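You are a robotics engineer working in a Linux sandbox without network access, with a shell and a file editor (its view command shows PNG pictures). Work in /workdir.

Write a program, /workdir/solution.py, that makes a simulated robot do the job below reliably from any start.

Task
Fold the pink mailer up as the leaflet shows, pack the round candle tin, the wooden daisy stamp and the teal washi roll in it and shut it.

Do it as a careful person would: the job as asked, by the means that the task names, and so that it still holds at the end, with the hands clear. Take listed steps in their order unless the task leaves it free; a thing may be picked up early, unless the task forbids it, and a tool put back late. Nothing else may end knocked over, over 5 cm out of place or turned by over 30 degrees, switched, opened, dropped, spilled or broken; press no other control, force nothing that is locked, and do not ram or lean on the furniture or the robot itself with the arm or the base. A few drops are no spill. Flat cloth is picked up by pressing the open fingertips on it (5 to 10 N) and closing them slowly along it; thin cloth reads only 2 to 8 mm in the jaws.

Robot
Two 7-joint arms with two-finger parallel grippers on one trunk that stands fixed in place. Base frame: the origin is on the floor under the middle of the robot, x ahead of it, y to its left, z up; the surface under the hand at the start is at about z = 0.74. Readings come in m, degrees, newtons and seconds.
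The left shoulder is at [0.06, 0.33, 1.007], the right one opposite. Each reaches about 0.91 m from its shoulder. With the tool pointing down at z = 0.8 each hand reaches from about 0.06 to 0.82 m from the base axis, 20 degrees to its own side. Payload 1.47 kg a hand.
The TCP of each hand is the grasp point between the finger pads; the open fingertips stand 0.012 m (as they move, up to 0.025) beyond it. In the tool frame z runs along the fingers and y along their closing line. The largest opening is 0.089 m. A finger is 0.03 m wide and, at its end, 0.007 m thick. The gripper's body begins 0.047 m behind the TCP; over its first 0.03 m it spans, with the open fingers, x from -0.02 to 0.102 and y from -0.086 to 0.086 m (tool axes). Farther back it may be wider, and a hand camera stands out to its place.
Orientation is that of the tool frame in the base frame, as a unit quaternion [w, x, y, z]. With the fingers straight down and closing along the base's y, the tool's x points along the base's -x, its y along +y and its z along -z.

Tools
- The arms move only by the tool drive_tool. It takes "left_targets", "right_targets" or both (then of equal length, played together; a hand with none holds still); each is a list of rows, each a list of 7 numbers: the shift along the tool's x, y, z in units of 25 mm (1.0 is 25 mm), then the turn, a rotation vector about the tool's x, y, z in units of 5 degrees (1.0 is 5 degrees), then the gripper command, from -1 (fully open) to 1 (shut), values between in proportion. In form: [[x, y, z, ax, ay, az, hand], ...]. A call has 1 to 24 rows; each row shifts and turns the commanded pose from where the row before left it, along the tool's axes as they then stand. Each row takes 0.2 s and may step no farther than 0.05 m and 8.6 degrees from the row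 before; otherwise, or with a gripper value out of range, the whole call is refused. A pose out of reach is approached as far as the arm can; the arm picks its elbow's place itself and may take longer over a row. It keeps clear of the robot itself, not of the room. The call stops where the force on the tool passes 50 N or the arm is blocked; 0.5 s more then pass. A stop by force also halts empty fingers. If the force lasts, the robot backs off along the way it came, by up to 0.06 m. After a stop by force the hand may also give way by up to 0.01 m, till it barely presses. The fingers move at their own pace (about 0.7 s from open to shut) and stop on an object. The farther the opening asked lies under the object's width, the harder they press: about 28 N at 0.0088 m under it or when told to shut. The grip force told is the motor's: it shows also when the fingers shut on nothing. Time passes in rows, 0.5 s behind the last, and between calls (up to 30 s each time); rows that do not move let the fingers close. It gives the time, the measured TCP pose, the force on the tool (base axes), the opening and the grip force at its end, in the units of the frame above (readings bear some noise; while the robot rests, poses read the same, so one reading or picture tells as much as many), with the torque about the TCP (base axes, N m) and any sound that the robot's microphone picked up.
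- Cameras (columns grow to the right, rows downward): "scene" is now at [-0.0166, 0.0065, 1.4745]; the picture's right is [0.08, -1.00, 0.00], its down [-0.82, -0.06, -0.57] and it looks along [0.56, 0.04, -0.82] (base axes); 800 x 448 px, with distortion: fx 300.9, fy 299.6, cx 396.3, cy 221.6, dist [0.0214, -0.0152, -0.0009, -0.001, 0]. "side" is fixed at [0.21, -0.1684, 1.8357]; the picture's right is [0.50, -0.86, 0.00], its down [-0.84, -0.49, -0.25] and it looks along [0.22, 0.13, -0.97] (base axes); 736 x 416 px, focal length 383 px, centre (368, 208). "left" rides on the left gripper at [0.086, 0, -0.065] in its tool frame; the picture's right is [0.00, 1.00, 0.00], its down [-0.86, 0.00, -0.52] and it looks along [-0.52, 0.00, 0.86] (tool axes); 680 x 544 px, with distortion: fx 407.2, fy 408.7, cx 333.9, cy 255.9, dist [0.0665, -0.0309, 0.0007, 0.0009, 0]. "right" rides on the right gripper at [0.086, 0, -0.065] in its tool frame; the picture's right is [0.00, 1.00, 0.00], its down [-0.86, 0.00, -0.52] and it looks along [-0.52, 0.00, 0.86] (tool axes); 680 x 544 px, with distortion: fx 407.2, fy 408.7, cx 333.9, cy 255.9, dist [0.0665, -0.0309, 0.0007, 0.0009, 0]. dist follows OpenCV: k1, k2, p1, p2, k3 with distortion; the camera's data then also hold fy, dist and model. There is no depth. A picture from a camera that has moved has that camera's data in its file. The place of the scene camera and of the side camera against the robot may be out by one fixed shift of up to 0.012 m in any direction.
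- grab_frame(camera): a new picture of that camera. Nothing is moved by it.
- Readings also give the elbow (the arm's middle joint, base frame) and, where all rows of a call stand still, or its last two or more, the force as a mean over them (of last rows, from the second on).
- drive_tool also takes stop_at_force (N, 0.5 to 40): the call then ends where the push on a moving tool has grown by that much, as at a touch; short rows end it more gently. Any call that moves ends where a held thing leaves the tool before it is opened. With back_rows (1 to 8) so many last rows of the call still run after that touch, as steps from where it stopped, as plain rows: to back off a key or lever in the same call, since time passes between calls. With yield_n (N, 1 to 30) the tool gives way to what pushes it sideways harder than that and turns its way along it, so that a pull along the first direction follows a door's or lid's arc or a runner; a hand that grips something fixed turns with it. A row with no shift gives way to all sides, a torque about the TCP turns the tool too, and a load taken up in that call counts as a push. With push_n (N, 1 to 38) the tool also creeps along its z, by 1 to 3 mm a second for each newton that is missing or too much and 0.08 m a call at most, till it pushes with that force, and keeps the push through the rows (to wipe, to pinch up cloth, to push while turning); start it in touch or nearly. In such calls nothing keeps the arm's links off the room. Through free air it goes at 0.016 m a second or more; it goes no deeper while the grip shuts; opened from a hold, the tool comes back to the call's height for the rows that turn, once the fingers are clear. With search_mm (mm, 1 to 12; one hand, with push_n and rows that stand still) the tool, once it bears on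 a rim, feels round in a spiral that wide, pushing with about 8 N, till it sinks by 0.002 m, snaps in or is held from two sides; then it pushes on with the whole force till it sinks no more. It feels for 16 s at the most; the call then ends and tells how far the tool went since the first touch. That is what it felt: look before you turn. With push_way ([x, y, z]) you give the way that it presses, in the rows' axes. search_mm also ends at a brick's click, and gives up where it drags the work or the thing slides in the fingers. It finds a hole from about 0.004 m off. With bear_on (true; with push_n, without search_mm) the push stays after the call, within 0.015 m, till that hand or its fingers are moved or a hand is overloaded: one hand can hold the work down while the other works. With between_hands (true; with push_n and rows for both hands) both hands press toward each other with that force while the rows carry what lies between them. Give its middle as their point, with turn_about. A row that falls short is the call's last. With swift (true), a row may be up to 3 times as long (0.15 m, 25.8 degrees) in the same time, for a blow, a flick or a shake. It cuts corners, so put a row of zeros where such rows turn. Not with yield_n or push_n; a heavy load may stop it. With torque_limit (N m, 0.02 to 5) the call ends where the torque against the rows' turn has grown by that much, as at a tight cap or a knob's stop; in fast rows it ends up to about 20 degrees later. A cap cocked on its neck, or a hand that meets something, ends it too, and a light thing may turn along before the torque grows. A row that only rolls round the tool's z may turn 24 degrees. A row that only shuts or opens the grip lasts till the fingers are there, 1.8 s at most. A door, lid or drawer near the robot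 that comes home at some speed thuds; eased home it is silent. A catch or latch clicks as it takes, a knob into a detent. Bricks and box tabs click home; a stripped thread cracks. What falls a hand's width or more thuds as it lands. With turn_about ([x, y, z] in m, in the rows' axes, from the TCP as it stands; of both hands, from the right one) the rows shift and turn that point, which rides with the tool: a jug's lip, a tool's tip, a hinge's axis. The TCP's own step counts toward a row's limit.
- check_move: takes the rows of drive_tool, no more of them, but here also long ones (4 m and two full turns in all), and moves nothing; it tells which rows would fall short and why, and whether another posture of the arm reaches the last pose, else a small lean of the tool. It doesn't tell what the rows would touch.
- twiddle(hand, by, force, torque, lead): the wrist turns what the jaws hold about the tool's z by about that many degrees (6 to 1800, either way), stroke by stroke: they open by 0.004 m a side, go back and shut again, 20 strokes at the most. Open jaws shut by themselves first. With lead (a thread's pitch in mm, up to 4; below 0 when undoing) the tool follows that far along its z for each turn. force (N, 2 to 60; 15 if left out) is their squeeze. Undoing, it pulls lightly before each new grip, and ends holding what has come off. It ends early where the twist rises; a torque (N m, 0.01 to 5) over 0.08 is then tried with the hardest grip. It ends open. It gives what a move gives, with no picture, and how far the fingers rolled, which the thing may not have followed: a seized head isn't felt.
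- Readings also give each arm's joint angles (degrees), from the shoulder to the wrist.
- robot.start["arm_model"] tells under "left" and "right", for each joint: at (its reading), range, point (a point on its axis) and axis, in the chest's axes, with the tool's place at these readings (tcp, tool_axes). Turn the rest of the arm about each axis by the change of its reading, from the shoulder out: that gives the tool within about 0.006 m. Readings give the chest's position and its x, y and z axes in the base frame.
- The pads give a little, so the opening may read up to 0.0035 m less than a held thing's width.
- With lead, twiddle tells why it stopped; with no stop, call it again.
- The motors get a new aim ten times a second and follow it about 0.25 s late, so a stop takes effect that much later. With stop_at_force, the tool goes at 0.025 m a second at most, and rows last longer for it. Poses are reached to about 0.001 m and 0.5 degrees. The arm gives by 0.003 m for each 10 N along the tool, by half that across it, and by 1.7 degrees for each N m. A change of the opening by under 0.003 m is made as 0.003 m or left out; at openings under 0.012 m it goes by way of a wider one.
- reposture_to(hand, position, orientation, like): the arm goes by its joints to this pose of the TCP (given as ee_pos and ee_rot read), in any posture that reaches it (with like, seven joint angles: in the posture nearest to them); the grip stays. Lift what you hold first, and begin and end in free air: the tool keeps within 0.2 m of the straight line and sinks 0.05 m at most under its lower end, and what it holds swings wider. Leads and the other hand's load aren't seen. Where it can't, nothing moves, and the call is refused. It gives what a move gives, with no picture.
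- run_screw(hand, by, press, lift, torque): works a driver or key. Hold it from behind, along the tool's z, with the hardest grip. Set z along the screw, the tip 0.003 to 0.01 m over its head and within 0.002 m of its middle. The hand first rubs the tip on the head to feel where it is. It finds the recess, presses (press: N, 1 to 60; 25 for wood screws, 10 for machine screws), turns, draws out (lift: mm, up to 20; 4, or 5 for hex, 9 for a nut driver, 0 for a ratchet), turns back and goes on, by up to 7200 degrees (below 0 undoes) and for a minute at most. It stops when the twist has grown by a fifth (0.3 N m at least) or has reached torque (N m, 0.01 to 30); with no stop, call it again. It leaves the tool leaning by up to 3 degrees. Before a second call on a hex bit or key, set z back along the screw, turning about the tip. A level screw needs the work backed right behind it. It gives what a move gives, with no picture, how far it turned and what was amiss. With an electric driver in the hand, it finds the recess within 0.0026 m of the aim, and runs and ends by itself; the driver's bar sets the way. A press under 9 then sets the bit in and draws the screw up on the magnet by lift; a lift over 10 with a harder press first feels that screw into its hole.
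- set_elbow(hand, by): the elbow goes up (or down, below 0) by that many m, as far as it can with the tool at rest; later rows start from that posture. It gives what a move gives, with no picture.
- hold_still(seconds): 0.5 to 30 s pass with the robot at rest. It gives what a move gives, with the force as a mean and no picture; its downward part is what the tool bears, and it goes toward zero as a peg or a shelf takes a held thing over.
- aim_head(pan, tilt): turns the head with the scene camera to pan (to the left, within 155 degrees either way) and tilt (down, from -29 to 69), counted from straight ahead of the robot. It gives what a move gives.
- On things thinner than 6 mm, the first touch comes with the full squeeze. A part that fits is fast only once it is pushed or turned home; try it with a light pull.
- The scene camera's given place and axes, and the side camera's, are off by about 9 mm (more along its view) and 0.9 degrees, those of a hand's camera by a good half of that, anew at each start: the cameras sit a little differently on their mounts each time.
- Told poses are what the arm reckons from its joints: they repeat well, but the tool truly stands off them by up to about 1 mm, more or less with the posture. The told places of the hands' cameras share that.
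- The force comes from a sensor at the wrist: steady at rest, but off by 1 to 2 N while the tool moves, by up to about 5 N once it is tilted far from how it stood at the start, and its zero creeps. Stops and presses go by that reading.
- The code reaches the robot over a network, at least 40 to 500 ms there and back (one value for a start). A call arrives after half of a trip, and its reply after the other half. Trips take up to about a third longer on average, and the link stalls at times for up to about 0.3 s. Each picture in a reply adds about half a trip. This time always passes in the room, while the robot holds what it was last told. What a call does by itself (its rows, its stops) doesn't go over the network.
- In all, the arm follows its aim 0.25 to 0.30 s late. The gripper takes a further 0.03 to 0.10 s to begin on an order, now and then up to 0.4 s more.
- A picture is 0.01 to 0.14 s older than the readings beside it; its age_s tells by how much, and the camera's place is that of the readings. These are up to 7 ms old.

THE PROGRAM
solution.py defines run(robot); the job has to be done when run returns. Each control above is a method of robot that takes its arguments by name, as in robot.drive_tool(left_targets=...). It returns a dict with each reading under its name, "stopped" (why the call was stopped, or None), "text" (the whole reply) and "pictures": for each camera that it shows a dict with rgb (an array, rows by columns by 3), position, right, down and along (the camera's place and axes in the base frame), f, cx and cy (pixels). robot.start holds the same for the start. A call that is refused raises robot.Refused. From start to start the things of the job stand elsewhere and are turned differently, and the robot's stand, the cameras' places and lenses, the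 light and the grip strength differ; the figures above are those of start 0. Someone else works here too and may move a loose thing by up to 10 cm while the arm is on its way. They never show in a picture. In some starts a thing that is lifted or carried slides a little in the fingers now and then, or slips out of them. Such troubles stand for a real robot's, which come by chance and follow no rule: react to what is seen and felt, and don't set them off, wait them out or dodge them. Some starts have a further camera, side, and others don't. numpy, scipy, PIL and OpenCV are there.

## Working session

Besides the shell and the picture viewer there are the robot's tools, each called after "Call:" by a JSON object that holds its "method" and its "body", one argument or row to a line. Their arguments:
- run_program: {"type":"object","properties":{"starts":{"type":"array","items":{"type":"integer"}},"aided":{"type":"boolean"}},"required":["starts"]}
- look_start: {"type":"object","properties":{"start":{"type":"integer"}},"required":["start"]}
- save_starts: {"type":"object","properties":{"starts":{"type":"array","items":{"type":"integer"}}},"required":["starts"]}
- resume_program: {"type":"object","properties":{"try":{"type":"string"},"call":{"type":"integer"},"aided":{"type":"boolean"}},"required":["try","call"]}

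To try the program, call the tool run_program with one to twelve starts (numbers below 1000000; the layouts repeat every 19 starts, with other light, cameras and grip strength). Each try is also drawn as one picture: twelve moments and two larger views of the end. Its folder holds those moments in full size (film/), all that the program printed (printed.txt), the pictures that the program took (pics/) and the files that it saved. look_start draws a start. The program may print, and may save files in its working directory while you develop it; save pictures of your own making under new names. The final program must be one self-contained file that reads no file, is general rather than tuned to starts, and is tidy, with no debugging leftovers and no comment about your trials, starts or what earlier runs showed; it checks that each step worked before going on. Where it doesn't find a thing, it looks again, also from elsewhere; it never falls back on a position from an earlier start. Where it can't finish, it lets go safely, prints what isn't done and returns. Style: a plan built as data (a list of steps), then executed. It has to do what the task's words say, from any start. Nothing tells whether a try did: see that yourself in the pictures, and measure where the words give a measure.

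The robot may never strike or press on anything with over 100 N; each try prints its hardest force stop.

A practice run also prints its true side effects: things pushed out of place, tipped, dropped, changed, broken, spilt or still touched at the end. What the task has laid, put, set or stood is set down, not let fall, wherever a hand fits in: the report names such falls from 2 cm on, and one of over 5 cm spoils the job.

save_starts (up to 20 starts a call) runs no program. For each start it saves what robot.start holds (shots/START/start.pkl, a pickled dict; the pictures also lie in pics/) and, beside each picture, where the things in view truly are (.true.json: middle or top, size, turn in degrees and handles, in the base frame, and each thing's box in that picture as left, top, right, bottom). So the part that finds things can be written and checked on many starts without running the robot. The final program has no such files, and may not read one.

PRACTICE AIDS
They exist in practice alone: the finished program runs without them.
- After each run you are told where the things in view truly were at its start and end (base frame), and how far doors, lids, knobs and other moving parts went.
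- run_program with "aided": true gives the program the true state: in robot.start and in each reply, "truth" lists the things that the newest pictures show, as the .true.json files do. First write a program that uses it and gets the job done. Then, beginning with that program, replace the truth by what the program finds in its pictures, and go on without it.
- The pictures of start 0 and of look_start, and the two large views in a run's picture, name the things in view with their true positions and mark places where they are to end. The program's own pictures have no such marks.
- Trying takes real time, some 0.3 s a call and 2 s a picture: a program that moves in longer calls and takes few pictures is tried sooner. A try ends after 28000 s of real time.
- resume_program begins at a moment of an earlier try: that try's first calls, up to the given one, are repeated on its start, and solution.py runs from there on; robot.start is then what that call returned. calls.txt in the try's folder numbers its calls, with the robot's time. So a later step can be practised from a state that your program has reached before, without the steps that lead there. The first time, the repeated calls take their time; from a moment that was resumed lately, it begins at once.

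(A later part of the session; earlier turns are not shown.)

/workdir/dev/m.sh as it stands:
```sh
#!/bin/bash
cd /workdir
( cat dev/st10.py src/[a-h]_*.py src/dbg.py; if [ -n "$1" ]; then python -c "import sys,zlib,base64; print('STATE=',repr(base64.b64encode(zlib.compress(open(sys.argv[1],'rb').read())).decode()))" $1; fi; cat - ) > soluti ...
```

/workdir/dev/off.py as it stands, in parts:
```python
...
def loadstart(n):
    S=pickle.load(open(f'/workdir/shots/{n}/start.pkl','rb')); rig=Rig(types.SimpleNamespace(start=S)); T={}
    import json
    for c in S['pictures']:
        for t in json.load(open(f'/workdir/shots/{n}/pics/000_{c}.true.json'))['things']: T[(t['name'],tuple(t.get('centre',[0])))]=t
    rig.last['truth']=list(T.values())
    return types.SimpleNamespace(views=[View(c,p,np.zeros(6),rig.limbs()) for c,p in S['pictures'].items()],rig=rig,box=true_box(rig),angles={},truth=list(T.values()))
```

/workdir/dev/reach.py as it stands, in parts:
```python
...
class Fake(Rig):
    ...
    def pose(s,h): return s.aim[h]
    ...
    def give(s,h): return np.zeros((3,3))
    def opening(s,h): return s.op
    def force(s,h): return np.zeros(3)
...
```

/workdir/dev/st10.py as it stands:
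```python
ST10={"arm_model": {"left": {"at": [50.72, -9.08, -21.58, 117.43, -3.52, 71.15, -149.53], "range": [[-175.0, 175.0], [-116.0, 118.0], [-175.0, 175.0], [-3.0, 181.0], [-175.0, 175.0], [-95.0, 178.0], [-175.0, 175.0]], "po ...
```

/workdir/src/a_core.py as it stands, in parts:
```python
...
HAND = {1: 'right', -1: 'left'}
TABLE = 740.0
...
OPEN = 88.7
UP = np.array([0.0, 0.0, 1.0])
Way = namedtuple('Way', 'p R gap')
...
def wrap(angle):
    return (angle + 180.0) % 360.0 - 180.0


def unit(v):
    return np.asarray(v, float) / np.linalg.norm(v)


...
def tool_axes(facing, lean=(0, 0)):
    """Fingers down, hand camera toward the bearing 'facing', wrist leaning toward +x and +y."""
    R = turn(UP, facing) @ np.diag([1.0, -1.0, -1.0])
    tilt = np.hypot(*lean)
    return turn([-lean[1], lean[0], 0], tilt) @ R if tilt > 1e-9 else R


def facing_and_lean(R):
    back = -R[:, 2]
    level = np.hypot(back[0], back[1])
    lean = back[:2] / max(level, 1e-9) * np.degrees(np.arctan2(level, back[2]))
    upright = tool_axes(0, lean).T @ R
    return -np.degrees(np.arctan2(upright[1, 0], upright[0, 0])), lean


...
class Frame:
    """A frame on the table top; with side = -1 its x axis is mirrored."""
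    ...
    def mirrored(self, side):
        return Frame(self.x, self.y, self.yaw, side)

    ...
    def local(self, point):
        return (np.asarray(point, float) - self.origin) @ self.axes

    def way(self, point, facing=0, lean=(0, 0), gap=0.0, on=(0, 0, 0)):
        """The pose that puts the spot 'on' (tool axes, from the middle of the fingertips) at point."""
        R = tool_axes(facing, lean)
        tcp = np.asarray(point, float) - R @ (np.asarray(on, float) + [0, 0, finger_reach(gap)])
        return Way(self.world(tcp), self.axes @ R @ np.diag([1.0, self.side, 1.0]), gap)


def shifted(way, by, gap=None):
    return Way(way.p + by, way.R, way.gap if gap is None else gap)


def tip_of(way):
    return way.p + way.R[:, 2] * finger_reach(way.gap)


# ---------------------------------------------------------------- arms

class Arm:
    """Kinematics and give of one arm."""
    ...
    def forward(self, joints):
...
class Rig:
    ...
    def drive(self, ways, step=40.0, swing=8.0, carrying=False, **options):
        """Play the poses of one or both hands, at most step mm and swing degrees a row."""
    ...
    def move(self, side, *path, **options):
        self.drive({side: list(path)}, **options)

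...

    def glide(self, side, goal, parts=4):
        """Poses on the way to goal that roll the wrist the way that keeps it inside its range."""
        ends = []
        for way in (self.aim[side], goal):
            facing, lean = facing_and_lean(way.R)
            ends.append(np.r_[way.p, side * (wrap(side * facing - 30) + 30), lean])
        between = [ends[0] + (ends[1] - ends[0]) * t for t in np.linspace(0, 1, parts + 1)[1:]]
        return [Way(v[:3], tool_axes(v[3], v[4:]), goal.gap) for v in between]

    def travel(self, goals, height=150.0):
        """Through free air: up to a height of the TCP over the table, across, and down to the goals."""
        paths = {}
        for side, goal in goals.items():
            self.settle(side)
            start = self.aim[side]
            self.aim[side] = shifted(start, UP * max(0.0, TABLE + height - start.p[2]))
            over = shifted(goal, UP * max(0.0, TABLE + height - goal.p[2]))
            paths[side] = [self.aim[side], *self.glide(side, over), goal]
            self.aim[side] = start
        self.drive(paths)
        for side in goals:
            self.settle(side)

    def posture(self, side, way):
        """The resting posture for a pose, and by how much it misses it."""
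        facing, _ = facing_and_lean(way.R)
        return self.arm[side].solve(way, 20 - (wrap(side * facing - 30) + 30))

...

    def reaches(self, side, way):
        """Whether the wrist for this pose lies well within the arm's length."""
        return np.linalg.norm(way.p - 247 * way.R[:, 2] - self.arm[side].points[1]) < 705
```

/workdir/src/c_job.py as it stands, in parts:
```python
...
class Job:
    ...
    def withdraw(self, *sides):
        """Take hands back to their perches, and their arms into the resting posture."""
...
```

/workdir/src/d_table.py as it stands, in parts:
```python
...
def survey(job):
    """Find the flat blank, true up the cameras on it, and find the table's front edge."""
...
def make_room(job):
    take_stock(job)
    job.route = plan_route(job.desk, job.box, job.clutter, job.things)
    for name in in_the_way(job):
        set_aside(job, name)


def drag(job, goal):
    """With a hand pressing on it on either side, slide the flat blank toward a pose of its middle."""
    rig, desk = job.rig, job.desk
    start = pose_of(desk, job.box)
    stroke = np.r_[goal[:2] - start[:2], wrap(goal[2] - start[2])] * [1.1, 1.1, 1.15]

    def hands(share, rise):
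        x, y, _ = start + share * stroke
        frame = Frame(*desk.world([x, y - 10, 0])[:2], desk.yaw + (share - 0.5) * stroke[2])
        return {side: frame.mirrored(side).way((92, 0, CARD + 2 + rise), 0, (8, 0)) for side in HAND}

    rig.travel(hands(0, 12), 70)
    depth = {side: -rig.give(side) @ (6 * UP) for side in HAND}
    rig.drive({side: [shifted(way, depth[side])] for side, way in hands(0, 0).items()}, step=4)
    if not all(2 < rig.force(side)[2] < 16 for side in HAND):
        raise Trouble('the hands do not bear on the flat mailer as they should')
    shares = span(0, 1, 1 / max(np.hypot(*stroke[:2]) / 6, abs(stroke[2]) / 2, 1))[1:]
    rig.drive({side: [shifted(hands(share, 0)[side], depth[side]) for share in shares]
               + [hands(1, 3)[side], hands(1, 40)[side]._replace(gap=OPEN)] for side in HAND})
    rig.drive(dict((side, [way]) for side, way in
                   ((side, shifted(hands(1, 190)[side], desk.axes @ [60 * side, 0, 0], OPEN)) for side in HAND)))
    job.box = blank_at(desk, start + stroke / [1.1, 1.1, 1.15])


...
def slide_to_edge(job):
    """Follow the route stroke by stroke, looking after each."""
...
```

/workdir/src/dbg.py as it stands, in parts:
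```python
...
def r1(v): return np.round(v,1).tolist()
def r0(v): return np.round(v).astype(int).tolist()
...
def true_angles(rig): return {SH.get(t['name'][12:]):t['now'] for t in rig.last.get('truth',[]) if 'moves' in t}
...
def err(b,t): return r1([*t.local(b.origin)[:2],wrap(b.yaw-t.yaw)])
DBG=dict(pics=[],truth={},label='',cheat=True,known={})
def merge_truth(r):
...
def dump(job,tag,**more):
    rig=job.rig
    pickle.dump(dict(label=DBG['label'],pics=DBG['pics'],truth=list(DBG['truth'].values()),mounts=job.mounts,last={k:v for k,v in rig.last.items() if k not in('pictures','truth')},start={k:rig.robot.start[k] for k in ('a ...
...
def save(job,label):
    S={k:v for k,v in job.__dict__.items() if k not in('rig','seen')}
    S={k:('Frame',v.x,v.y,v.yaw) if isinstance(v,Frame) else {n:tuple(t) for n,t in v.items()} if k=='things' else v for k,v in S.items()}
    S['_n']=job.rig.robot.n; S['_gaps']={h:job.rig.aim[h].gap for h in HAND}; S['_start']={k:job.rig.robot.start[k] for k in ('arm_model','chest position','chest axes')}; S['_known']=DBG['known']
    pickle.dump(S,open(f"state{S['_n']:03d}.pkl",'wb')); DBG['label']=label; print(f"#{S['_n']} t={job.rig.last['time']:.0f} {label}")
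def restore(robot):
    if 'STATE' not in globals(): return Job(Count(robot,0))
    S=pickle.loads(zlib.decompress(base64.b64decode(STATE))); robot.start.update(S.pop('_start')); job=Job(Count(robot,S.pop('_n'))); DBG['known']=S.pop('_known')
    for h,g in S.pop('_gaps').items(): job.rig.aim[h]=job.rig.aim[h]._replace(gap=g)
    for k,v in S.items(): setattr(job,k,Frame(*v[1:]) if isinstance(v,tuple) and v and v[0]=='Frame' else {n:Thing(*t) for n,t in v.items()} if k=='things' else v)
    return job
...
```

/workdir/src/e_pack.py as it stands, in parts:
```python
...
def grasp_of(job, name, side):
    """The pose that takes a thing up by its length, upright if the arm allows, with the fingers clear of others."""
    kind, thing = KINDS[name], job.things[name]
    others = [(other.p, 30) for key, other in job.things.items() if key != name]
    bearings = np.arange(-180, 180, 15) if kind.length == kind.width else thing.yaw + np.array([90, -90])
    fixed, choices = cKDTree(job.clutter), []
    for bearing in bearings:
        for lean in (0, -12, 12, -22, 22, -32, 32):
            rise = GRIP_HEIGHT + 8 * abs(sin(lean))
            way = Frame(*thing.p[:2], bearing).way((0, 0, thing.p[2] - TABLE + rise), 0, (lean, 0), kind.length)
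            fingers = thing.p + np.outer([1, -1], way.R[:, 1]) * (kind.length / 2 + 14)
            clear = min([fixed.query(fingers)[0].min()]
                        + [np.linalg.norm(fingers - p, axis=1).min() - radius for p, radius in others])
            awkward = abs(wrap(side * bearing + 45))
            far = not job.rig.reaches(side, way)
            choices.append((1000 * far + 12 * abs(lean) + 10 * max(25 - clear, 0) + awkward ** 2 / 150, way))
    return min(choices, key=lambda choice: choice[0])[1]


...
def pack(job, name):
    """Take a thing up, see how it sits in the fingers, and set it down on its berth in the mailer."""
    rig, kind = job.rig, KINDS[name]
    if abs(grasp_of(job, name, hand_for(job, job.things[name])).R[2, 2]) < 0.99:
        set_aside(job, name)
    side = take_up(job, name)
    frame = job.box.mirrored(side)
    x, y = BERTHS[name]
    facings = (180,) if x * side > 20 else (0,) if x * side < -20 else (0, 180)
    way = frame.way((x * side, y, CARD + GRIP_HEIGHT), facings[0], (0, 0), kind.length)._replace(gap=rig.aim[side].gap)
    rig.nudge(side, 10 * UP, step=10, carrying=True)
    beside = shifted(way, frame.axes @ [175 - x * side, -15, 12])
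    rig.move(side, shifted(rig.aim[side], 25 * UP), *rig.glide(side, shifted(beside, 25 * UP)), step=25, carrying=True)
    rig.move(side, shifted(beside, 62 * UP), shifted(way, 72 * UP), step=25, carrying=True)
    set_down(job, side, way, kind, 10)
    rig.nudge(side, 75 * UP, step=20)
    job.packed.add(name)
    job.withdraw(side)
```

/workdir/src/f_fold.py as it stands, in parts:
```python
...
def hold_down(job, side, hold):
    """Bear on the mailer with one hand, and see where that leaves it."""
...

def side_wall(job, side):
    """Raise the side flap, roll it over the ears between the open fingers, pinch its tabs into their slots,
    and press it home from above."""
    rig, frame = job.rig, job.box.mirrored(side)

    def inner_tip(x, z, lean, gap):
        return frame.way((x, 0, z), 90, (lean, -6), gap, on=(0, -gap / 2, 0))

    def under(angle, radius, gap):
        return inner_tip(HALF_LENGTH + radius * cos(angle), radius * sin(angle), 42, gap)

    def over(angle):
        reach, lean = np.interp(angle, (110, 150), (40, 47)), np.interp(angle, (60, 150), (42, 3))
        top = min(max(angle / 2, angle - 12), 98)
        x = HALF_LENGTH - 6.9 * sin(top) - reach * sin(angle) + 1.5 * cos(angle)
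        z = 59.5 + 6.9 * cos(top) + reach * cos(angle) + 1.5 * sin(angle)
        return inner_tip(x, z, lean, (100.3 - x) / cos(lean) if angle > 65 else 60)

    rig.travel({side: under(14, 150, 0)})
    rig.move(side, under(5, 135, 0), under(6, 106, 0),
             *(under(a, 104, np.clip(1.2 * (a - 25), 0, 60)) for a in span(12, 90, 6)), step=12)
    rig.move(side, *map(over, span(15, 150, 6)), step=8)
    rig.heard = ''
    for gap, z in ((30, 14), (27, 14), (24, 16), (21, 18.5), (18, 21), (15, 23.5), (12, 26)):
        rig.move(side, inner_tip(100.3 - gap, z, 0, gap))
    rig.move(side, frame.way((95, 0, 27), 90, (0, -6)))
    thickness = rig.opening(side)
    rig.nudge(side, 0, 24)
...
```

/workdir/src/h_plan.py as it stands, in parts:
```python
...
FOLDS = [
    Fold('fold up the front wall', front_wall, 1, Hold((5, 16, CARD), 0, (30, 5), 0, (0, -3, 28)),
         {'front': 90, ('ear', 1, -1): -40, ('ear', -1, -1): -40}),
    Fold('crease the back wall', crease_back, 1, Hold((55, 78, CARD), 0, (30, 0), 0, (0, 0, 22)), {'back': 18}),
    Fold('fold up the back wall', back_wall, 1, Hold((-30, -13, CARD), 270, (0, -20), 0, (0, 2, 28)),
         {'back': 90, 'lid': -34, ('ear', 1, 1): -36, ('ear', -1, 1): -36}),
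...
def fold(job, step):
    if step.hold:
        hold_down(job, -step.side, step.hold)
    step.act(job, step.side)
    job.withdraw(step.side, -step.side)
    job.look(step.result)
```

```bash
cd /workdir && cat runs/070_start10/calls.txt | cut -c1-260 | tail -8; cat dev/off.py; cat dev/reach.py | head -60
```

```text
11 20.5 s grab_frame
12 26.2 s drive_tool
13 27.6 s drive_tool
14 27.8 s grab_frame
15 28.1 s grab_frame
16 32.5 s drive_tool
17 32.7 s grab_frame
18 38.6 s drive_tool
import sys,glob,pickle,time,types
for f in ['dev/st10.py','src/a_core.py']+sorted(glob.glob('/workdir/src/b_*.py'))+sorted(glob.glob('/workdir/src/[c-h]_*.py'))+['src/dbg.py']: exec(open(f if f[0]=='/' else '/workdir/'+f).read())
def loadsnap(path,mounts=None):
    S=pickle.load(open(path,'rb')); rig=Rig(types.SimpleNamespace(start={**S['last'],**S['start'],'truth':S['truth']}))
    V=[]
    for c,p in S['pics']:
        p=dict(p); p['rgb']=cv2.imdecode(p['png'],1)[:,:,::-1]
        V.append(View(c,p,(mounts or S.get('mounts',{})).get(c,np.zeros(6)),rig.limbs()))
    return types.SimpleNamespace(raw=S,label=S['label'],views=V,rig=rig,box=true_box(rig),angles={KEY[k]:v for k,v in true_angles(rig).items() if k},truth=S['truth'])
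def draw(v,box,angles,leeway=3,z=1):
    im=v.rgb[:,:,::-1].astype(np.uint8).copy(); im[v.hidden]=im[v.hidden]*0.6+np.array([60,0,0])
    im=cv2.resize(im,None,fx=z,fy=z,interpolation=cv2.INTER_CUBIC)
    for f in faces_of(box,angles)[1::2]: cv2.polylines(im,[np.round(((v.project(f)+.5)*z-.5)*8).astype(np.int32)],True,(255,255,0),1,cv2.LINE_AA,3)
    if leeway:
        m=match_outline(v,box,angles,leeway)
        for t in m.target: cv2.circle(im,tuple(np.round((t+.5)*z-.5).astype(int).tolist()),1,(0,160,0),-1)
    return im
def loadstart(n):
    S=pickle.load(open(f'/workdir/shots/{n}/start.pkl','rb')); rig=Rig(types.SimpleNamespace(start=S)); T={}
    import json
    for c in S['pictures']:
        for t in json.load(open(f'/workdir/shots/{n}/pics/000_{c}.true.json'))['things']: T[(t['name'],tuple(t.get('centre',[0])))]=t
    rig.last['truth']=list(T.values())
    return types.SimpleNamespace(views=[View(c,p,np.zeros(6),rig.limbs()) for c,p in S['pictures'].items()],rig=rig,box=true_box(rig),angles={},truth=list(T.values()))
exec(open('/workdir/dev/off.py').read())
class Fake(Rig):
    def __init__(s):
        s.arm={h:Arm(ST10,n) for h,n in HAND.items()}; s.aim={h:wide_way(h) for h in HAND}; s.bearing=set(); s.rec=[]; s.zero={}
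    def drive(s,ways,*a,**k):
        for h,p in ways.items(): s.rec+=[(h,w) for w in p]; s.aim[h]=p[-1]
    def pose(s,h): return s.aim[h]
    def settle(s,h): pass
    def give(s,h): return np.zeros((3,3))
    def opening(s,h): return s.op
    def force(s,h): return np.zeros(3)
    def press(s,h,w,f): s.move(h,w)
    def insist(s,h,w,*a): s.move(h,w)
    def dwell(s,t): pass
def check(steps,X,Y):
    for st in steps:
        row=[]
        for x in X:
            for y in Y:
                job=Job.__new__(Job); job.rig=rig=Fake(); job.box=Frame(x,y,-90); job.desk=Frame(x-84,0,-90); job.route=np.array([[-y,139,0]]); job.angles={'lid':-35}
                job.look=lambda *a,**k:0; job.withdraw=lambda *h:[rig.travel({s:job.perch(s)},255) for s in h]; job.withdraw(1,-1); rig.op=10 if st.act is side_wall else 3
                fold(job,st); worst=0; marg=(999,0)
                for h,w in rig.rec[::3]:
                    q,m=rig.posture(h,w); A=rig.arm[h]; P=A.forward(q)[2]; worst=max(worst,np.linalg.norm(P[5]-P[1])+m); mm=np.minimum(q-A.low,A.high-q); marg=min(marg,(mm.min(),mm.argmin()+1))
                row.append(f'{worst:3.0f}/{marg[0]:2.0f}q{marg[1]}')
        print(f'{st.act.__name__:12s}{st.side:2d}',' '.join(row),flush=True)
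if __name__=='__main__':
    check(FOLDS[1:2],(394,545),(-70,0,30)); print()
    check([FOLDS[i] for i in (2,)],(495,532),(-70,0,30))
```

View /workdir/runs/070_start10/film.png

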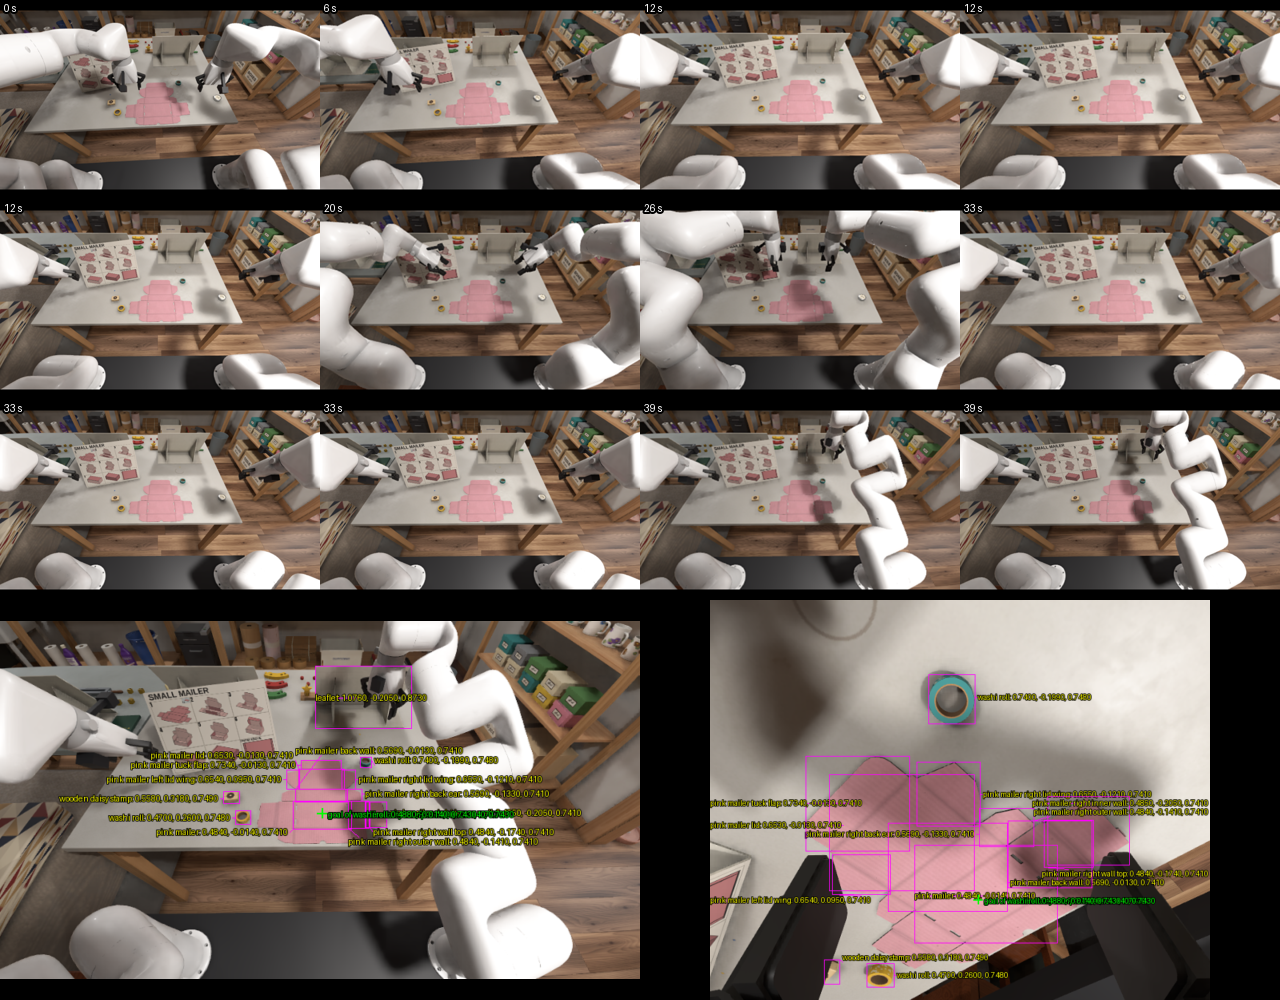

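```bash
cd /workdir && cat > /tmp/a.py <<'E'
exec(open('/workdir/dev/off.py').read())
for h in HAND:
    A=Arm(ST10,HAND[h]); print(r0(A.points),r1(A.axes),r0(A.tcp),r0(A.low),r0(A.high),r0(A.at))
    p,R,P,ax=A.forward(A.at); print((P-p)@R)
rig=loadstart(10).rig
for z in (10,70,130,255):
  row=[]
  for x in (640,680,700,720,740,760,780):
    w=Frame(x,-330,-45).way((0,0,z),0,(0,0),50); q,m=rig.posture(1,w); P=rig.arm[1].forward(q)[2]
    row.append((round(np.linalg.norm(w.p - 247 * w.R[:, 2] - rig.arm[1].points[1])),round(m),round(q[3])))
  print(z,row)
E
python /tmp/a.py
```

```text
[[60, -330, 1007], [60, -330, 1007], [38, -551, 1199], [81, -534, 1222], [358, -323, 1270], [358, -323, 1270], [412, -269, 1173]] [[0.0, 0.0, 1.0], [-1.0, 0.1, 0.0], [-0.1, -0.8, 0.7], [-0.5, 0.6, 0.6], [0.7, 0.7, -0.0], [-0.7, 0.7, -0.0], [0.0, -0.0, -1.0]] [412, -269, 1023] [-175, -116, -175, -3, -175, -95, -175] [175, 118, 175, 181, 175, 178, 175] [84, -49, -53, 128, -37, 88, -135]
[[ 351.7305594   -59.83359623   16.41445537]
 [ 351.7305594   -59.83359623   16.41445537]
 [ 374.44603143 -280.61191452 -174.91607409]
 [ 330.70575279 -264.34437399 -198.83291229]
 [  53.7509591   -53.80685049 -246.82221787]
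 [  53.7509591   -53.80685049 -246.82221787]
 [   0.06239727   -0.054497   -149.80014398]]
[[60, 330, 1007], [60, 330, 1007], [31, 366, 1296], [76, 341, 1304], [379, 167, 1266], [379, 167, 1266], [445, 129, 1169]] [[0.0, 0.0, -1.0], [0.8, 0.6, 0.0], [0.1, -0.1, -1.0], [0.5, 0.9, -0.1], [-0.8, 0.5, 0.3], [0.5, 0.9, 0.0], [0.0, -0.0, 1.0]] [444, 129, 1019] [-175, -116, -175, -3, -175, -95, -175] [175, 118, 175, 181, 175, 178, 175] [51, -9, -22, 117, -4, 71, -150]
[[ 384.60329302  200.46457915   12.83898382]
 [ 384.60329302  200.46457915   12.83898382]
 [ 414.34777971  236.52136579 -276.38375672]
 [ 368.83104366  211.47916932 -284.17253944]
 [  65.48779499   38.47501163 -246.77020117]
 [  65.48779499   38.47501163 -246.77020117]
 [   0.00958241   -0.0500953  -149.80025834]]
10 [(580, 0, 101), (620, 0, 89), (640, 0, 82), (660, 0, 75), (680, 0, 66), (700, 0, 55), (720, 0, 37)]
70 [(585, 0, 100), (624, 0, 87), (644, 0, 81), (664, 0, 73), (684, 0, 64), (704, 0, 52), (724, 0, 28)]
130 [(595, 0, 96), (634, 0, 84), (654, 0, 76), (673, 0, 68), (693, 0, 58), (712, 0, 44), (732, 10, 30)]
255 [(635, 0, 82), (671, 0, 67), (690, 0, 57), (709, 0, 43), (727, 8, 32), (746, 25, 36), (765, 43, 21)]
```

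```bash
cd /workdir && python - <<'E'
import re
p='src/a_core.py'; s=open(p).read()
s=s.replace('''            start = self.aim[side]
            self.aim[side] = shifted(start, UP * max(0.0, TABLE + height - start.p[2]))
            over = shifted(goal, UP * max(0.0, TABLE + height - goal.p[2]))
            paths[side] = [self.aim[side], *self.glide(side, over), goal]
            self.aim[side] = start
''','''            up, over = (shifted(way, UP * max(0.0, TABLE + height - way.p[2])) for way in (self.aim[side], goal))
            paths[side] = [self.drawn_in(side, way) for way in (up, *glide(side, up, over))] + [goal]
''')
a=s.index('    def glide(self'); b=s.index('    def travel(')
s=s[:a]+s[b:]
s=s.replace('''# ---------------------------------------------------------------- arms
''','''def glide(side, start, goal, parts=4):
    """Poses on the way to goal that roll that side's wrist the way that keeps it inside its range."""
    ends = []
    for way in (start, goal):
        facing, lean = facing_and_lean(way.R)
        ends.append(np.r_[way.p, side * (wrap(side * facing - 30) + 30), lean])
    between = [ends[0] + (ends[1] - ends[0]) * t for t in np.linspace(0, 1, parts + 1)[1:]]
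    return [Way(v[:3], tool_axes(v[3], v[4:]), goal.gap) for v in between]


# ---------------------------------------------------------------- arms
''')
a=s.index('    def reaches(')
s=s[:a]+'''    def drawn_in(self, side, way):
        """The pose, shifted toward the shoulder as far as it takes to bring the wrist well within reach."""
        out = way.p - 247 * way.R[:, 2] - self.arm[side].points[1]
        too_far = np.hypot(*out[:2]) - np.sqrt(705 ** 2 - out[2] ** 2)
        return shifted(way, -max(too_far, 0) * unit([*out[:2], 0]))

    def reaches(self, side, way):
        return np.allclose(self.drawn_in(side, way).p, way.p)
'''
open(p,'w').write(s)
p='src/e_pack.py'; s=open(p).read()
s=s.replace("*rig.glide(side, shifted(beside, 25 * UP))","*glide(side, shifted(rig.aim[side], 25 * UP), shifted(beside, 25 * UP))")
s=s.replace("far = not job.rig.reaches(side, way)","far = not job.rig.reaches(side, shifted(way, 60 * UP))")
open(p,'w').write(s)
p='src/d_table.py'; s=open(p).read()
s=s.replace('''    rig.drive({side: [shifted(hands(share, 0)[side], depth[side]) for share in shares]
               + [hands(1, 3)[side], hands(1, 40)[side]._replace(gap=OPEN)] for side in HAND})
    rig.drive(dict((side, [way]) for side, way in
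                   ((side, shifted(hands(1, 190)[side], desk.axes @ [60 * side, 0, 0], OPEN)) for side in HAND)))
''','''    rig.drive({side: [*(shifted(hands(share, 0)[side], depth[side]) for share in shares), hands(1, 3)[side],
                      hands(1, 40)[side], shifted(hands(1, 190)[side], desk.axes @ [60 * side, 0, 0], OPEN)]
               for side in HAND})
''')
open(p,'w').write(s)
E
cat > dev/chain.py <<'E'
@guarded
def run(robot):
    job=restore(robot); rig=job.rig
    survey(job); dump(job,'cal'); save(job,'room'); print(job.desk.x,job.desk.yaw)
    make_room(job); print(r0(job.route)); save(job,'slide')
    slide_to_edge(job); job.withdraw(1,-1)
    for i,st in enumerate(FOLDS[:-1]):
        save(job,f'{i} {st.act.__name__} {st.side}'); fold(job,st)
    save(job,'pack')
E
dev/m.sh < dev/chain.py
```

```text
(no output)
```

Call:
{"method": "run_program", "body": {
  "starts": [10],
  "aided": true
}}

```text
start 10: the program ran to its end; ended at 676 s after 325 calls; force stops 0; side effects: none; picture: runs/071_start10/film.png
truly, at the start (base frame, m): pink mailer middle [0.484, -0.014, 0.741], turned -90.0 degrees; round candle tin middle [0.559, -0.463, 0.751], turned 125.0 degrees; pink mailer inside top [0.488, -0.014, 0.743], turned -90.0 degrees; wooden daisy stamp middle [0.558, 0.318, 0.749], turned 98.0 degrees; washi roll middle [0.74, -0.199, 0.748], turned 161.0 degrees; pink mailer left outer wall middle [0.483, 0.114, 0.741], turned to -0.0 degrees (shut 90.0, open 0.0); pink mailer left wall top middle [0.483, 0.146, 0.741], turned to 0.0 degrees (shut 90.0, open 0.0); pink mailer left front ear middle [0.399, 0.106, 0.741], turned to -0.0 degrees (shut 90.0, open 0.0); pink mailer left inner wall middle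 [0.483, 0.178, 0.741], turned to 0.0 degrees (shut 90.0, open 0.0); pink mailer right inner wall middle [0.485, -0.205, 0.741], turned to 0.0 degrees (shut 90.0, open 0.0); washi roll middle [0.47, 0.26, 0.748], turned 0.0 degrees; pink mailer left back ear middle [0.567, 0.106, 0.741], turned to 0.0 degrees (shut 90.0, open 0.0); pink mailer right wall top middle [0.484, -0.174, 0.741], turned to 0.0 degrees (shut 90.0, open 0.0); pink mailer right front ear middle [0.4, -0.134, 0.741], turned to -0.0 degrees (shut 90.0, open 0.0); pink mailer front wall middle [0.399, -0.014, 0.741], turned to 0.0 degrees (shut 90.0, open 0.0); pink mailer right outer wall middle [0.484, -0.141, 0.741], turned to -0.0 degrees (shut 90.0, open 0.0)
truly, at the end (base frame, m): pink mailer middle [0.49, -0.071, 0.741], turned -93.0 degrees; round candle tin middle [0.559, -0.463, 0.751], turned 125.0 degrees; pink mailer inside top [0.494, -0.072, 0.743], turned -93.0 degrees; wooden daisy stamp middle [0.558, 0.318, 0.749], turned 98.0 degrees; washi roll middle [0.73, -0.297, 0.748], turned 157.0 degrees; pink mailer right lid wing middle [0.555, -0.162, 0.858], turned to 90.2 degrees (shut 90.0, open 0.0); pink mailer left lid wing middle [0.565, 0.012, 0.858], turned to 89.3 degrees (shut 90.0, open 0.0); pink mailer right inner wall middle [0.483, -0.188, 0.804], turned to 71.1 degrees (shut 90.0, open 0.0); pink mailer right wall top middle [0.482, -0.212, 0.785], turned to 32.2 degrees (shut 90.0, open 0.0); pink mailer tuck flap middle [0.599, -0.078, 0.915], turned to 52.2 degrees (shut 90.0, open 0.0); pink mailer left wall top middle [0.495, 0.024, 0.799], turned to 91.6 degrees (shut 90.0, open 0.0); pink mailer left outer wall middle [0.496, 0.027, 0.771], turned to 89.5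 degrees (shut 90.0, open 0.0); pink mailer right back ear middle [0.516, -0.17, 0.769], turned to 85.4 degrees (shut 90.0, open 0.0); pink mailer right outer wall middle [0.483, -0.19, 0.762], turned to 44.2 degrees (shut 90.0, open 0.0); pink mailer left inner wall middle [0.495, 0.02, 0.771], turned to 87.7 degrees (shut 90.0, open 0.0); pink mailer left back ear middle [0.527, 0.022, 0.769], turned to 89.5 degrees (shut 90.0, open 0.0)
truly, parts that move: pink mailer left outer wall turns from 90 (shut) to 0 (open) degrees: -0 at the start, -0 to 90.3 on the way, 89.5 at the end; pink mailer left wall top turns from 90 (shut) to 0 (open) degrees: 0 at the start, 0 to 98.1 on the way, 91.6 at the end; pink mailer left front ear turns from 90 (shut) to 0 (open) degrees: -0 at the start, -75.2 to 158.5 on the way, 89.5 at the end; pink mailer left inner wall turns from 90 (shut) to 0 (open) degrees: 0 at the start, 0 to 109.7 on the way, 87.7 at the end; pink mailer right inner wall turns from 90 (shut) to 0 (open) degrees: 0 at the start, 0 to 122.1 on the way, 71.1 at the end; pink mailer left back ear turns from 90 (shut) to 0 (open) degrees: 0 at the start, -67 to 157.8 on the way, 89.5 at the end; pink mailer right wall top turns from 90 (shut) to 0 (open) degrees: 0 at the start, 0 to 57.3 on the way, 32.2 at the end; pink mailer right front ear turns from 90 (shut) to 0 (open) degrees: -0 at the start, -75.2 to 164.1 on the way, 85.2 at the end
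#15 t=27 room
359.0 -90.0
 #17 [484, -14, -90] err [-0.3, -2.3, 0.2]  
   tin scene [555, -462, 740] s=0.70 ('err', [-4, 1, 0], '')
   roll scene [737, -200, 740] s=0.39 ('err', [-3, -1, 0], '')
   stamp scene [555, 320, 740] s=0.87 ('err', [-3, 2, 0], 1)
   roll right [739, -199, 740] s=0.86 ('err', [-1, 0, 0], '')
   roll right [729, -297, 740] s=0.85 ('err', [-1, 0, 0], '')
[[14, 180, 0], [33, 166, 0], [51, 153, 0], [70, 139, 0]]
#32 t=61 slide
 #38 [446, -69, -91] err [-0.4, -2.4, 0.2]  
#40 t=77 0 front_wall 1
 #46 [446, -69, -91] err [1.2, -3.8, 0.5]  
 #63 [447, -69, -90] err [-0.6, -2.1, -0.5] eLF=-38 eRF=-38 
#63 t=119 1 crease_back 1
 #69 [447, -69, -90] err [1.1, -2.5, -0.2] F=90 
 #82 [495, -70, -91] err [0.0, -3.0, -0.4] F=87(97) 
#82 t=152 2 back_wall 1
 #89 [492, -70, -91] err [1.0, -2.0, 0.1] B=16(11) lid=-0(6) 
 #110 [491, -70, -91] err [-0.3, -1.4, -0.7] eRB=-37 eLB=-37 lid=-33 
#110 t=221 3 front_ear 1
 #116 [491, -70, -91] err [1.5, -1.4, -0.7] B=89 
 #128 [494, -69, -90] err [-0.3, -1.7, -0.1] eRF=84 
#128 t=257 4 back_ear 1
 #134 [494, -69, -90] err [1.7, -1.8, -0.0] F=81 
 #146 [493, -69, -91] err [-1.3, -1.9, 0.0] eRB=84 
#146 t=294 5 front_ear -1
 #152 [493, -69, -91] err [-1.9, -2.2, 0.0] B=80 
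 #164 [492, -69, -91] err [-1.5, -1.2, -0.0] eLF=81(91) 
#164 t=331 6 back_ear -1
 #170 [492, -69, -91] err [-1.7, -1.3, -0.0]  
 #182 [492, -69, -91] err [-1.4, -1.5, -0.2] eLB=82(92) eLF=78 
#182 t=368 7 crease_side 1
 #193 [494, -69, -91] err [-0.9, -2.1, -0.6] oR=20 
#193 t=388 8 side_wall 1
 #199 [494, -69, -91] err [0.0, -2.4, -0.6] F=89 B=77 
 #224 [493, -70, -91] err [-0.9, -1.1, -0.5] iR=71(81) tR=32(48) oR=51(47) 
#224 t=445 9 crease_side -1
 #235 [493, -71, -91] err [-1.0, -1.5, -0.5] eLF=81 
#235 t=464 10 side_wall -1
 #241 [492, -71, -91] err [0.3, -1.9, -0.7] eRB=86(82) iR=88(71) B=82 
   >> #257 heard: click, click
 #264 [491, -71, -92] err [-0.8, -1.0, 0.1] iR=71(88) tL=92 oL=90 eLB=90(81) iL=87 
#264 t=519 11 wing 1
 #271 [492, -71, -92] err [0.6, -2.2, 0.0] B=88 eLF=90(81) 
 #284 [490, -71, -93] err [0.5, -1.3, -0.4] wR=91 lid=-25 
#284 t=571 12 wing -1
 #291 [490, -71, -93] err [0.5, -0.8, -0.0]  
 #304 [490, -72, -93] err [-0.7, -1.5, -0.5] wL=89(95) eRB=84 oR=44 
#304 t=623 13 tuck_flap 1
 #311 [490, -71, -93] err [2.0, -1.9, -0.4]  
 #325 [490, -71, -93] err [-0.1, -1.0, -0.8] tuck=52(57) 
#325 t=675 pack
```

```bash
cd /workdir && ls runs/071_start10 | head -80 && sed -n 195,226p runs/071_start10/calls.txt | cut -c1-200
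```

```text
cal015.pkl
calls.txt
film
film.png
look017.pkl
look038.pkl
look046.pkl
look063.pkl
look069.pkl
look082.pkl
look089.pkl
look110.pkl
look116.pkl
look128.pkl
look134.pkl
look146.pkl
look152.pkl
look164.pkl
look170.pkl
look182.pkl
look193.pkl
look199.pkl
look224.pkl
look235.pkl
look241.pkl
look264.pkl
look271.pkl
look284.pkl
look291.pkl
look304.pkl
look311.pkl
look325.pkl
pics
printed.txt
solution.py
state015.pkl
state032.pkl
state040.pkl
state063.pkl
state082.pkl
state110.pkl
state128.pkl
state146.pkl
state164.pkl
state182.pkl
state193.pkl
state224.pkl
state235.pkl
state264.pkl
state284.pkl
state304.pkl
state325.pkl
195 393.2 s drive_tool
196 395.4 s drive_tool
197 396.5 s drive_tool
198 396.7 s grab_frame
199 397.0 s grab_frame
200 401.2 s drive_tool
201 406.0 s drive_tool
202 411.6 s drive_tool
203 413.0 s drive_tool
204 414.5 s drive_tool
205 415.4 s drive_tool
206 417.0 s drive_tool
207 417.9 s drive_tool
208 419.4 s drive_tool
209 421.0 s drive_tool
210 423.0 s drive_tool
211 425.3 s drive_tool
212 426.2 s drive_tool
213 427.4 s drive_tool
214 428.5 s drive_tool
215 429.7 s drive_tool
216 431.4 s drive_tool
217 433.8 s drive_tool
218 435.7 s drive_tool
219 439.8 s drive_tool
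220 441.7 s drive_tool
221 444.7 s drive_tool
222 444.9 s grab_frame
223 445.2 s grab_frame
224 445.5 s grab_frame
225 448.7 s drive_tool
226 450.4 s drive_tool
```

View /workdir/runs/071_start10/film.png

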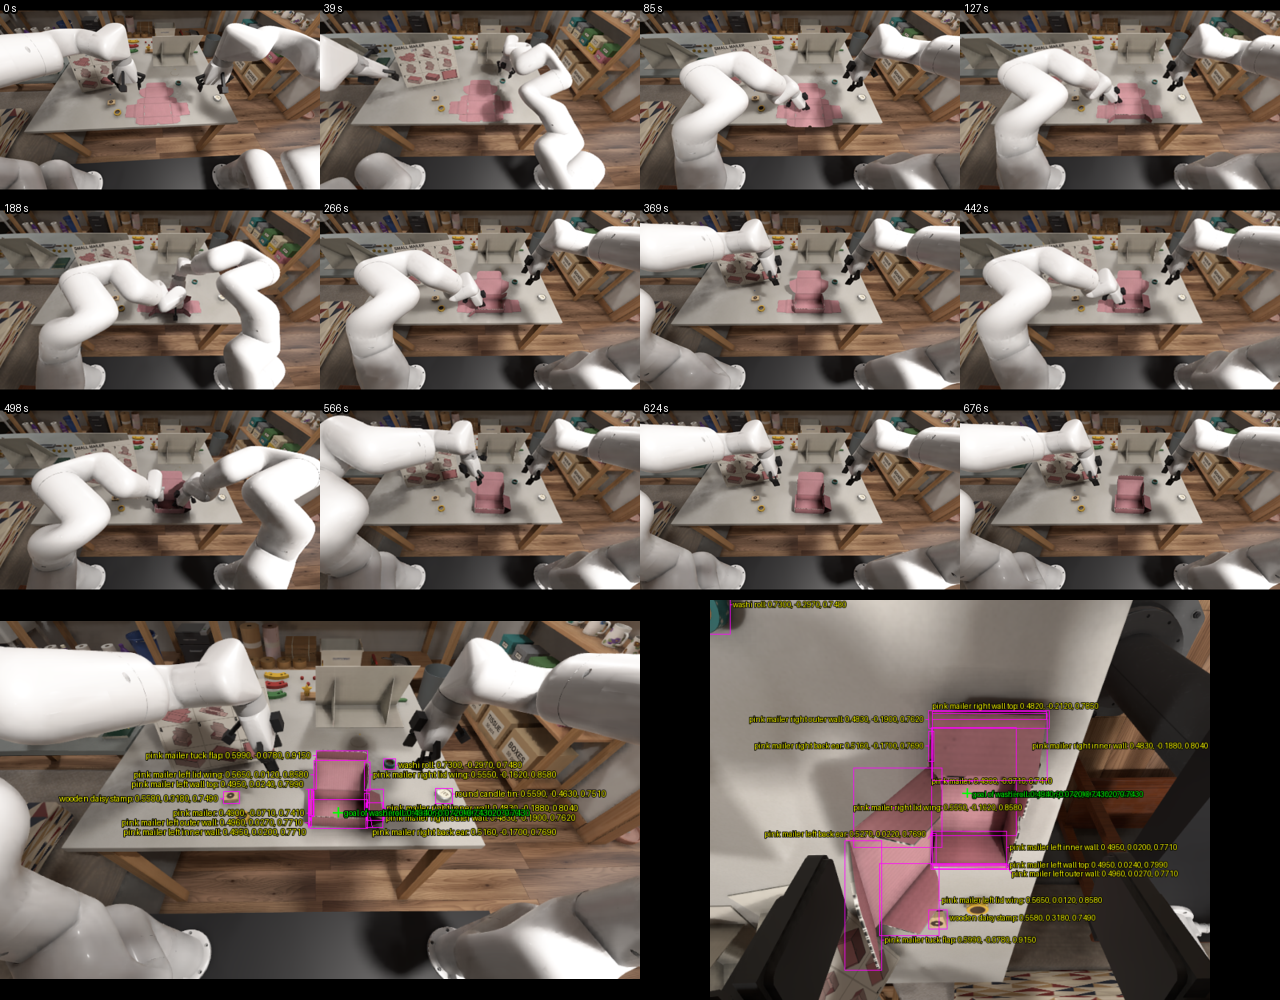

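```bash
cd /workdir && cat >> src/dbg.py <<'E'
def trace(job,side,keys,split=1):
    """print angles after every (split) poses of one hand"""
    rig=job.rig; mv=rig.move
    def m(h,*path,**k):
        if h!=side or not DBG.get('trace',True): return mv(h,*path,**k)
        for i in range(0,len(path),split):
            mv(h,*path[i:i+split],**k); T=true_angles(rig); B=job.box.mirrored(side)
            print(f'#{rig.robot.n}',' '.join(f'{T.get(q,np.nan):.0f}' for q in keys.split()),r0(B.local(tip_of(rig.pose(side)))),r0(rig.force(side)@B.axes),round(rig.opening(side)))
    rig.move=m; print('   ',keys)
E
dev/m.sh runs/071_start10/state193.pkl <<'E'
@guarded
def run(robot):
    job=restore(robot); rig=job.rig; st=FOLDS[8]
    hold_down(job,-1,st.hold); trace(job,1,'oR tR iR F B eRF eRB',3)
    st.act(job,1)
E
```

```text
(no output)
```

Call:
{"method": "resume_program", "body": {
  "try": "071_start10",
  "call": 193,
  "aided": true
}}

```text
start 10: the program ran to its end; ended at 446 s after 36 calls; force stops 0; side effects: wj mailer is still touched; picture: runs/072_start10/film.png
truly, at the start (base frame, m): pink mailer middle [0.484, -0.014, 0.741], turned -90.0 degrees; round candle tin middle [0.559, -0.463, 0.751], turned 125.0 degrees; pink mailer inside top [0.488, -0.014, 0.743], turned -90.0 degrees; wooden daisy stamp middle [0.558, 0.318, 0.749], turned 98.0 degrees; washi roll middle [0.74, -0.199, 0.748], turned 161.0 degrees; pink mailer left outer wall middle [0.483, 0.114, 0.741], turned to -0.0 degrees (shut 90.0, open 0.0); pink mailer left wall top middle [0.483, 0.146, 0.741], turned to 0.0 degrees (shut 90.0, open 0.0); pink mailer left front ear middle [0.399, 0.106, 0.741], turned to -0.0 degrees (shut 90.0, open 0.0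); pink mailer left inner wall middle [0.483, 0.178, 0.741], turned to 0.0 degrees (shut 90.0, open 0.0); pink mailer right inner wall middle [0.485, -0.205, 0.741], turned to 0.0 degrees (shut 90.0, open 0.0); washi roll middle [0.47, 0.26, 0.748], turned 0.0 degrees; pink mailer left back ear middle [0.567, 0.106, 0.741], turned to 0.0 degrees (shut 90.0, open 0.0); pink mailer right wall top middle [0.484, -0.174, 0.741], turned to 0.0 degrees (shut 90.0, open 0.0); pink mailer right front ear middle [0.4, -0.134, 0.741], turned to -0.0 degrees (shut 90.0, open 0.0); pink mailer front wall middle [0.399, -0.014, 0.741], turned to 0.0 degrees (shut 90.0, open 0.0); pink mailer right outer wall middle [0.484, -0.141, 0.741], turned to -0.0 degrees (shut 90.0, open 0.0)
truly, at the end (base frame, m): pink mailer middle [0.494, -0.07, 0.741], turned -91.0 degrees; round candle tin middle [0.559, -0.463, 0.751], turned 125.0 degrees; pink mailer inside top [0.498, -0.07, 0.743], turned -91.0 degrees; wooden daisy stamp middle [0.558, 0.318, 0.749], turned 98.0 degrees; washi roll middle [0.73, -0.297, 0.748], turned 157.0 degrees; pink mailer right inner wall middle [0.491, -0.18, 0.804], turned to 71.1 degrees (shut 90.0, open 0.0); pink mailer left front ear middle [0.463, 0.031, 0.77], turned to 77.6 degrees (shut 90.0, open 0.0); pink mailer left back ear middle [0.532, 0.028, 0.772], turned to 81.6 degrees (shut 90.0, open 0.0); pink mailer right wall top middle [0.491, -0.206, 0.789], turned to 35.0 degrees (shut 90.0, open 0.0); pink mailer front wall middle [0.436, -0.069, 0.77], turned to 87.5 degrees (shut 90.0, open 0.0); pink mailer back wall middle [0.554, -0.071, 0.77], turned to 82.4 degrees (shut 90.0, open 0.0); pink mailer right back ear middle [0.527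, -0.169, 0.772], turned to 83.4 degrees (shut 90.0, open 0.0); pink mailer right front ear middle [0.459, -0.167, 0.77], turned to 84.5 degrees (shut 90.0, open 0.0); pink mailer right outer wall middle [0.491, -0.187, 0.764], turned to 49.8 degrees (shut 90.0, open 0.0); pink mailer left outer wall middle [0.497, 0.057, 0.742], turned to 0.1 degrees (shut 90.0, open 0.0); pink mailer right lid wing middle [0.592, -0.18, 0.841], turned to 0.8 degrees (shut 90.0, open 0.0)
truly, parts that move: pink mailer left outer wall turns from 90 (shut) to 0 (open) degrees: -0 at the start, -0 to 3.9 on the way, 0.1 at the end; pink mailer left wall top turns from 90 (shut) to 0 (open) degrees: 0 at the start, 0 to 0 on the way, -0 at the end; pink mailer left front ear turns from 90 (shut) to 0 (open) degrees: -0 at the start, -75.2 to 158.5 on the way, 77.6 at the end; pink mailer left inner wall turns from 90 (shut) to 0 (open) degrees: 0 at the start, 0 to 0 on the way, -0 at the end; pink mailer right inner wall turns from 90 (shut) to 0 (open) degrees: 0 at the start, 0 to 121.1 on the way, 71.1 at the end; pink mailer left back ear turns from 90 (shut) to 0 (open) degrees: 0 at the start, -67 to 157.8 on the way, 81.6 at the end; pink mailer right wall top turns from 90 (shut) to 0 (open) degrees: 0 at the start, 0 to 69.8 on the way, 35 at the end; pink mailer right front ear turns from 90 (shut) to 0 (open) degrees: -0 at the start, -75.2 to 164.1 on the way, 84.5 at the end
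 #199 [494, -69, -91] err [0.1, -2.3, -0.6] F=89 B=77 
    oR tR iR F B eRF eRB
#201 23 1 1 89 77 84 83 [200, 0, 21] [0, 0, -1] 0
#202 36 4 3 89 77 84 83 [191, 0, 50] [0, 0, -1] 6
#203 50 6 5 88 77 85 83 [179, 1, 68] [1, 0, -1] 28
#204 66 7 6 88 77 87 83 [159, 0, 78] [1, 0, 0] 50
#205 82 7 6 88 77 89 87 [132, 1, 83] [1, 0, -1] 60
#206 88 6 6 88 77 89 89 [121, 1, 84] [0, 0, 0] 60
#207 90 14 12 88 77 90 91 [103, 1, 83] [2, 1, 0] 60
#208 90 31 14 88 77 90 92 [90, 1, 74] [2, -1, 1] 60
#209 90 48 14 88 77 90 94 [81, 1, 64] [1, 0, 1] 60
#210 90 65 15 88 78 90 97 [77, 1, 55] [1, 1, 2] 57
#211 90 70 29 88 78 90 98 [75, 1, 45] [0, 1, 2] 54
#212 90 64 54 88 78 90 96 [76, 1, 35] [0, -1, 2] 50
#213 89 62 72 88 78 89 92 [79, 1, 26] [-1, 0, 1] 43
#214 88 58 94 88 78 89 89 [84, 1, 19] [0, -1, 4] 32
#215 89 56 101 88 79 89 89 [85, 1, 14] [-1, 0, 3] 30
#216 89 55 104 88 79 89 89 [86, 1, 14] [0, 1, 2] 27
#217 89 55 107 88 80 89 89 [88, 0, 14] [-1, 2, 0] 24
#218 89 55 110 88 80 90 89 [89, 0, 17] [-2, -1, -3] 21
#219 90 56 112 88 80 90 89 [91, 1, 19] [-1, 0, -2] 18
#220 90 55 117 88 81 90 90 [93, 0, 22] [0, -1, -1] 14
#223 90 56 120 88 81 90 90 [94, 1, 25] [1, 2, -1] 12
#224 90 58 121 88 81 90 90 [96, 0, 25] [2, 3, 0] 9
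#225 89 54 110 88 81 90 89 [94, -1, 26] [-2, 0, 0] 24
#226 56 36 74 88 81 86 84 [95, 0, 72] [0, 0, 0] 24
#227 52 36 73 88 81 85 84 [94, 0, 71] [0, 0, 0] 0
#228 51 35 83 88 82 85 85 [94, 0, 63] [-1, -2, 32] 0
#229 50 35 71 88 82 84 83 [95, 0, 81] [0, 0, 0] 0
```

```bash
cd /workdir && python - <<'E'
p='src/f_fold.py'; s=open(p).read()
s=s.replace('''def side_wall(job, side):''','''def seat_ears(job, side):
    """Press both ears of a side down with the open fingers, which draws their walls upright."""
    rig = job.rig
    seat = job.box.mirrored(side).way((98, 0, 54), 0, (0, 0), 50)
    rig.travel({side: shifted(seat, 25 * UP)})
    rig.move(side, shifted(seat, 8 * UP), shifted(seat, -14 * rig.give(side) @ UP), step=4)
    rig.move(side, seat, shifted(seat, 25 * UP), step=10)


def side_wall(job, side):''')
s=s.replace('''    rig.travel({side: under(14, 150, 0)})
''','''    seat_ears(job, side)
    rig.travel({side: under(14, 150, 0)}, 105)
''')
open(p,'w').write(s)
E
sed -i "s/cheat=True/cheat=False/" src/dbg.py
dev/m.sh runs/071_start10/state193.pkl <<'E'
@guarded
def run(robot):
    job=restore(robot); rig=job.rig; st=FOLDS[8]
    hold_down(job,-1,st.hold); trace(job,1,'oR tR iR F B eRF eRB',4)
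    st.act(job,1)
E
```

```text
(no output)
```

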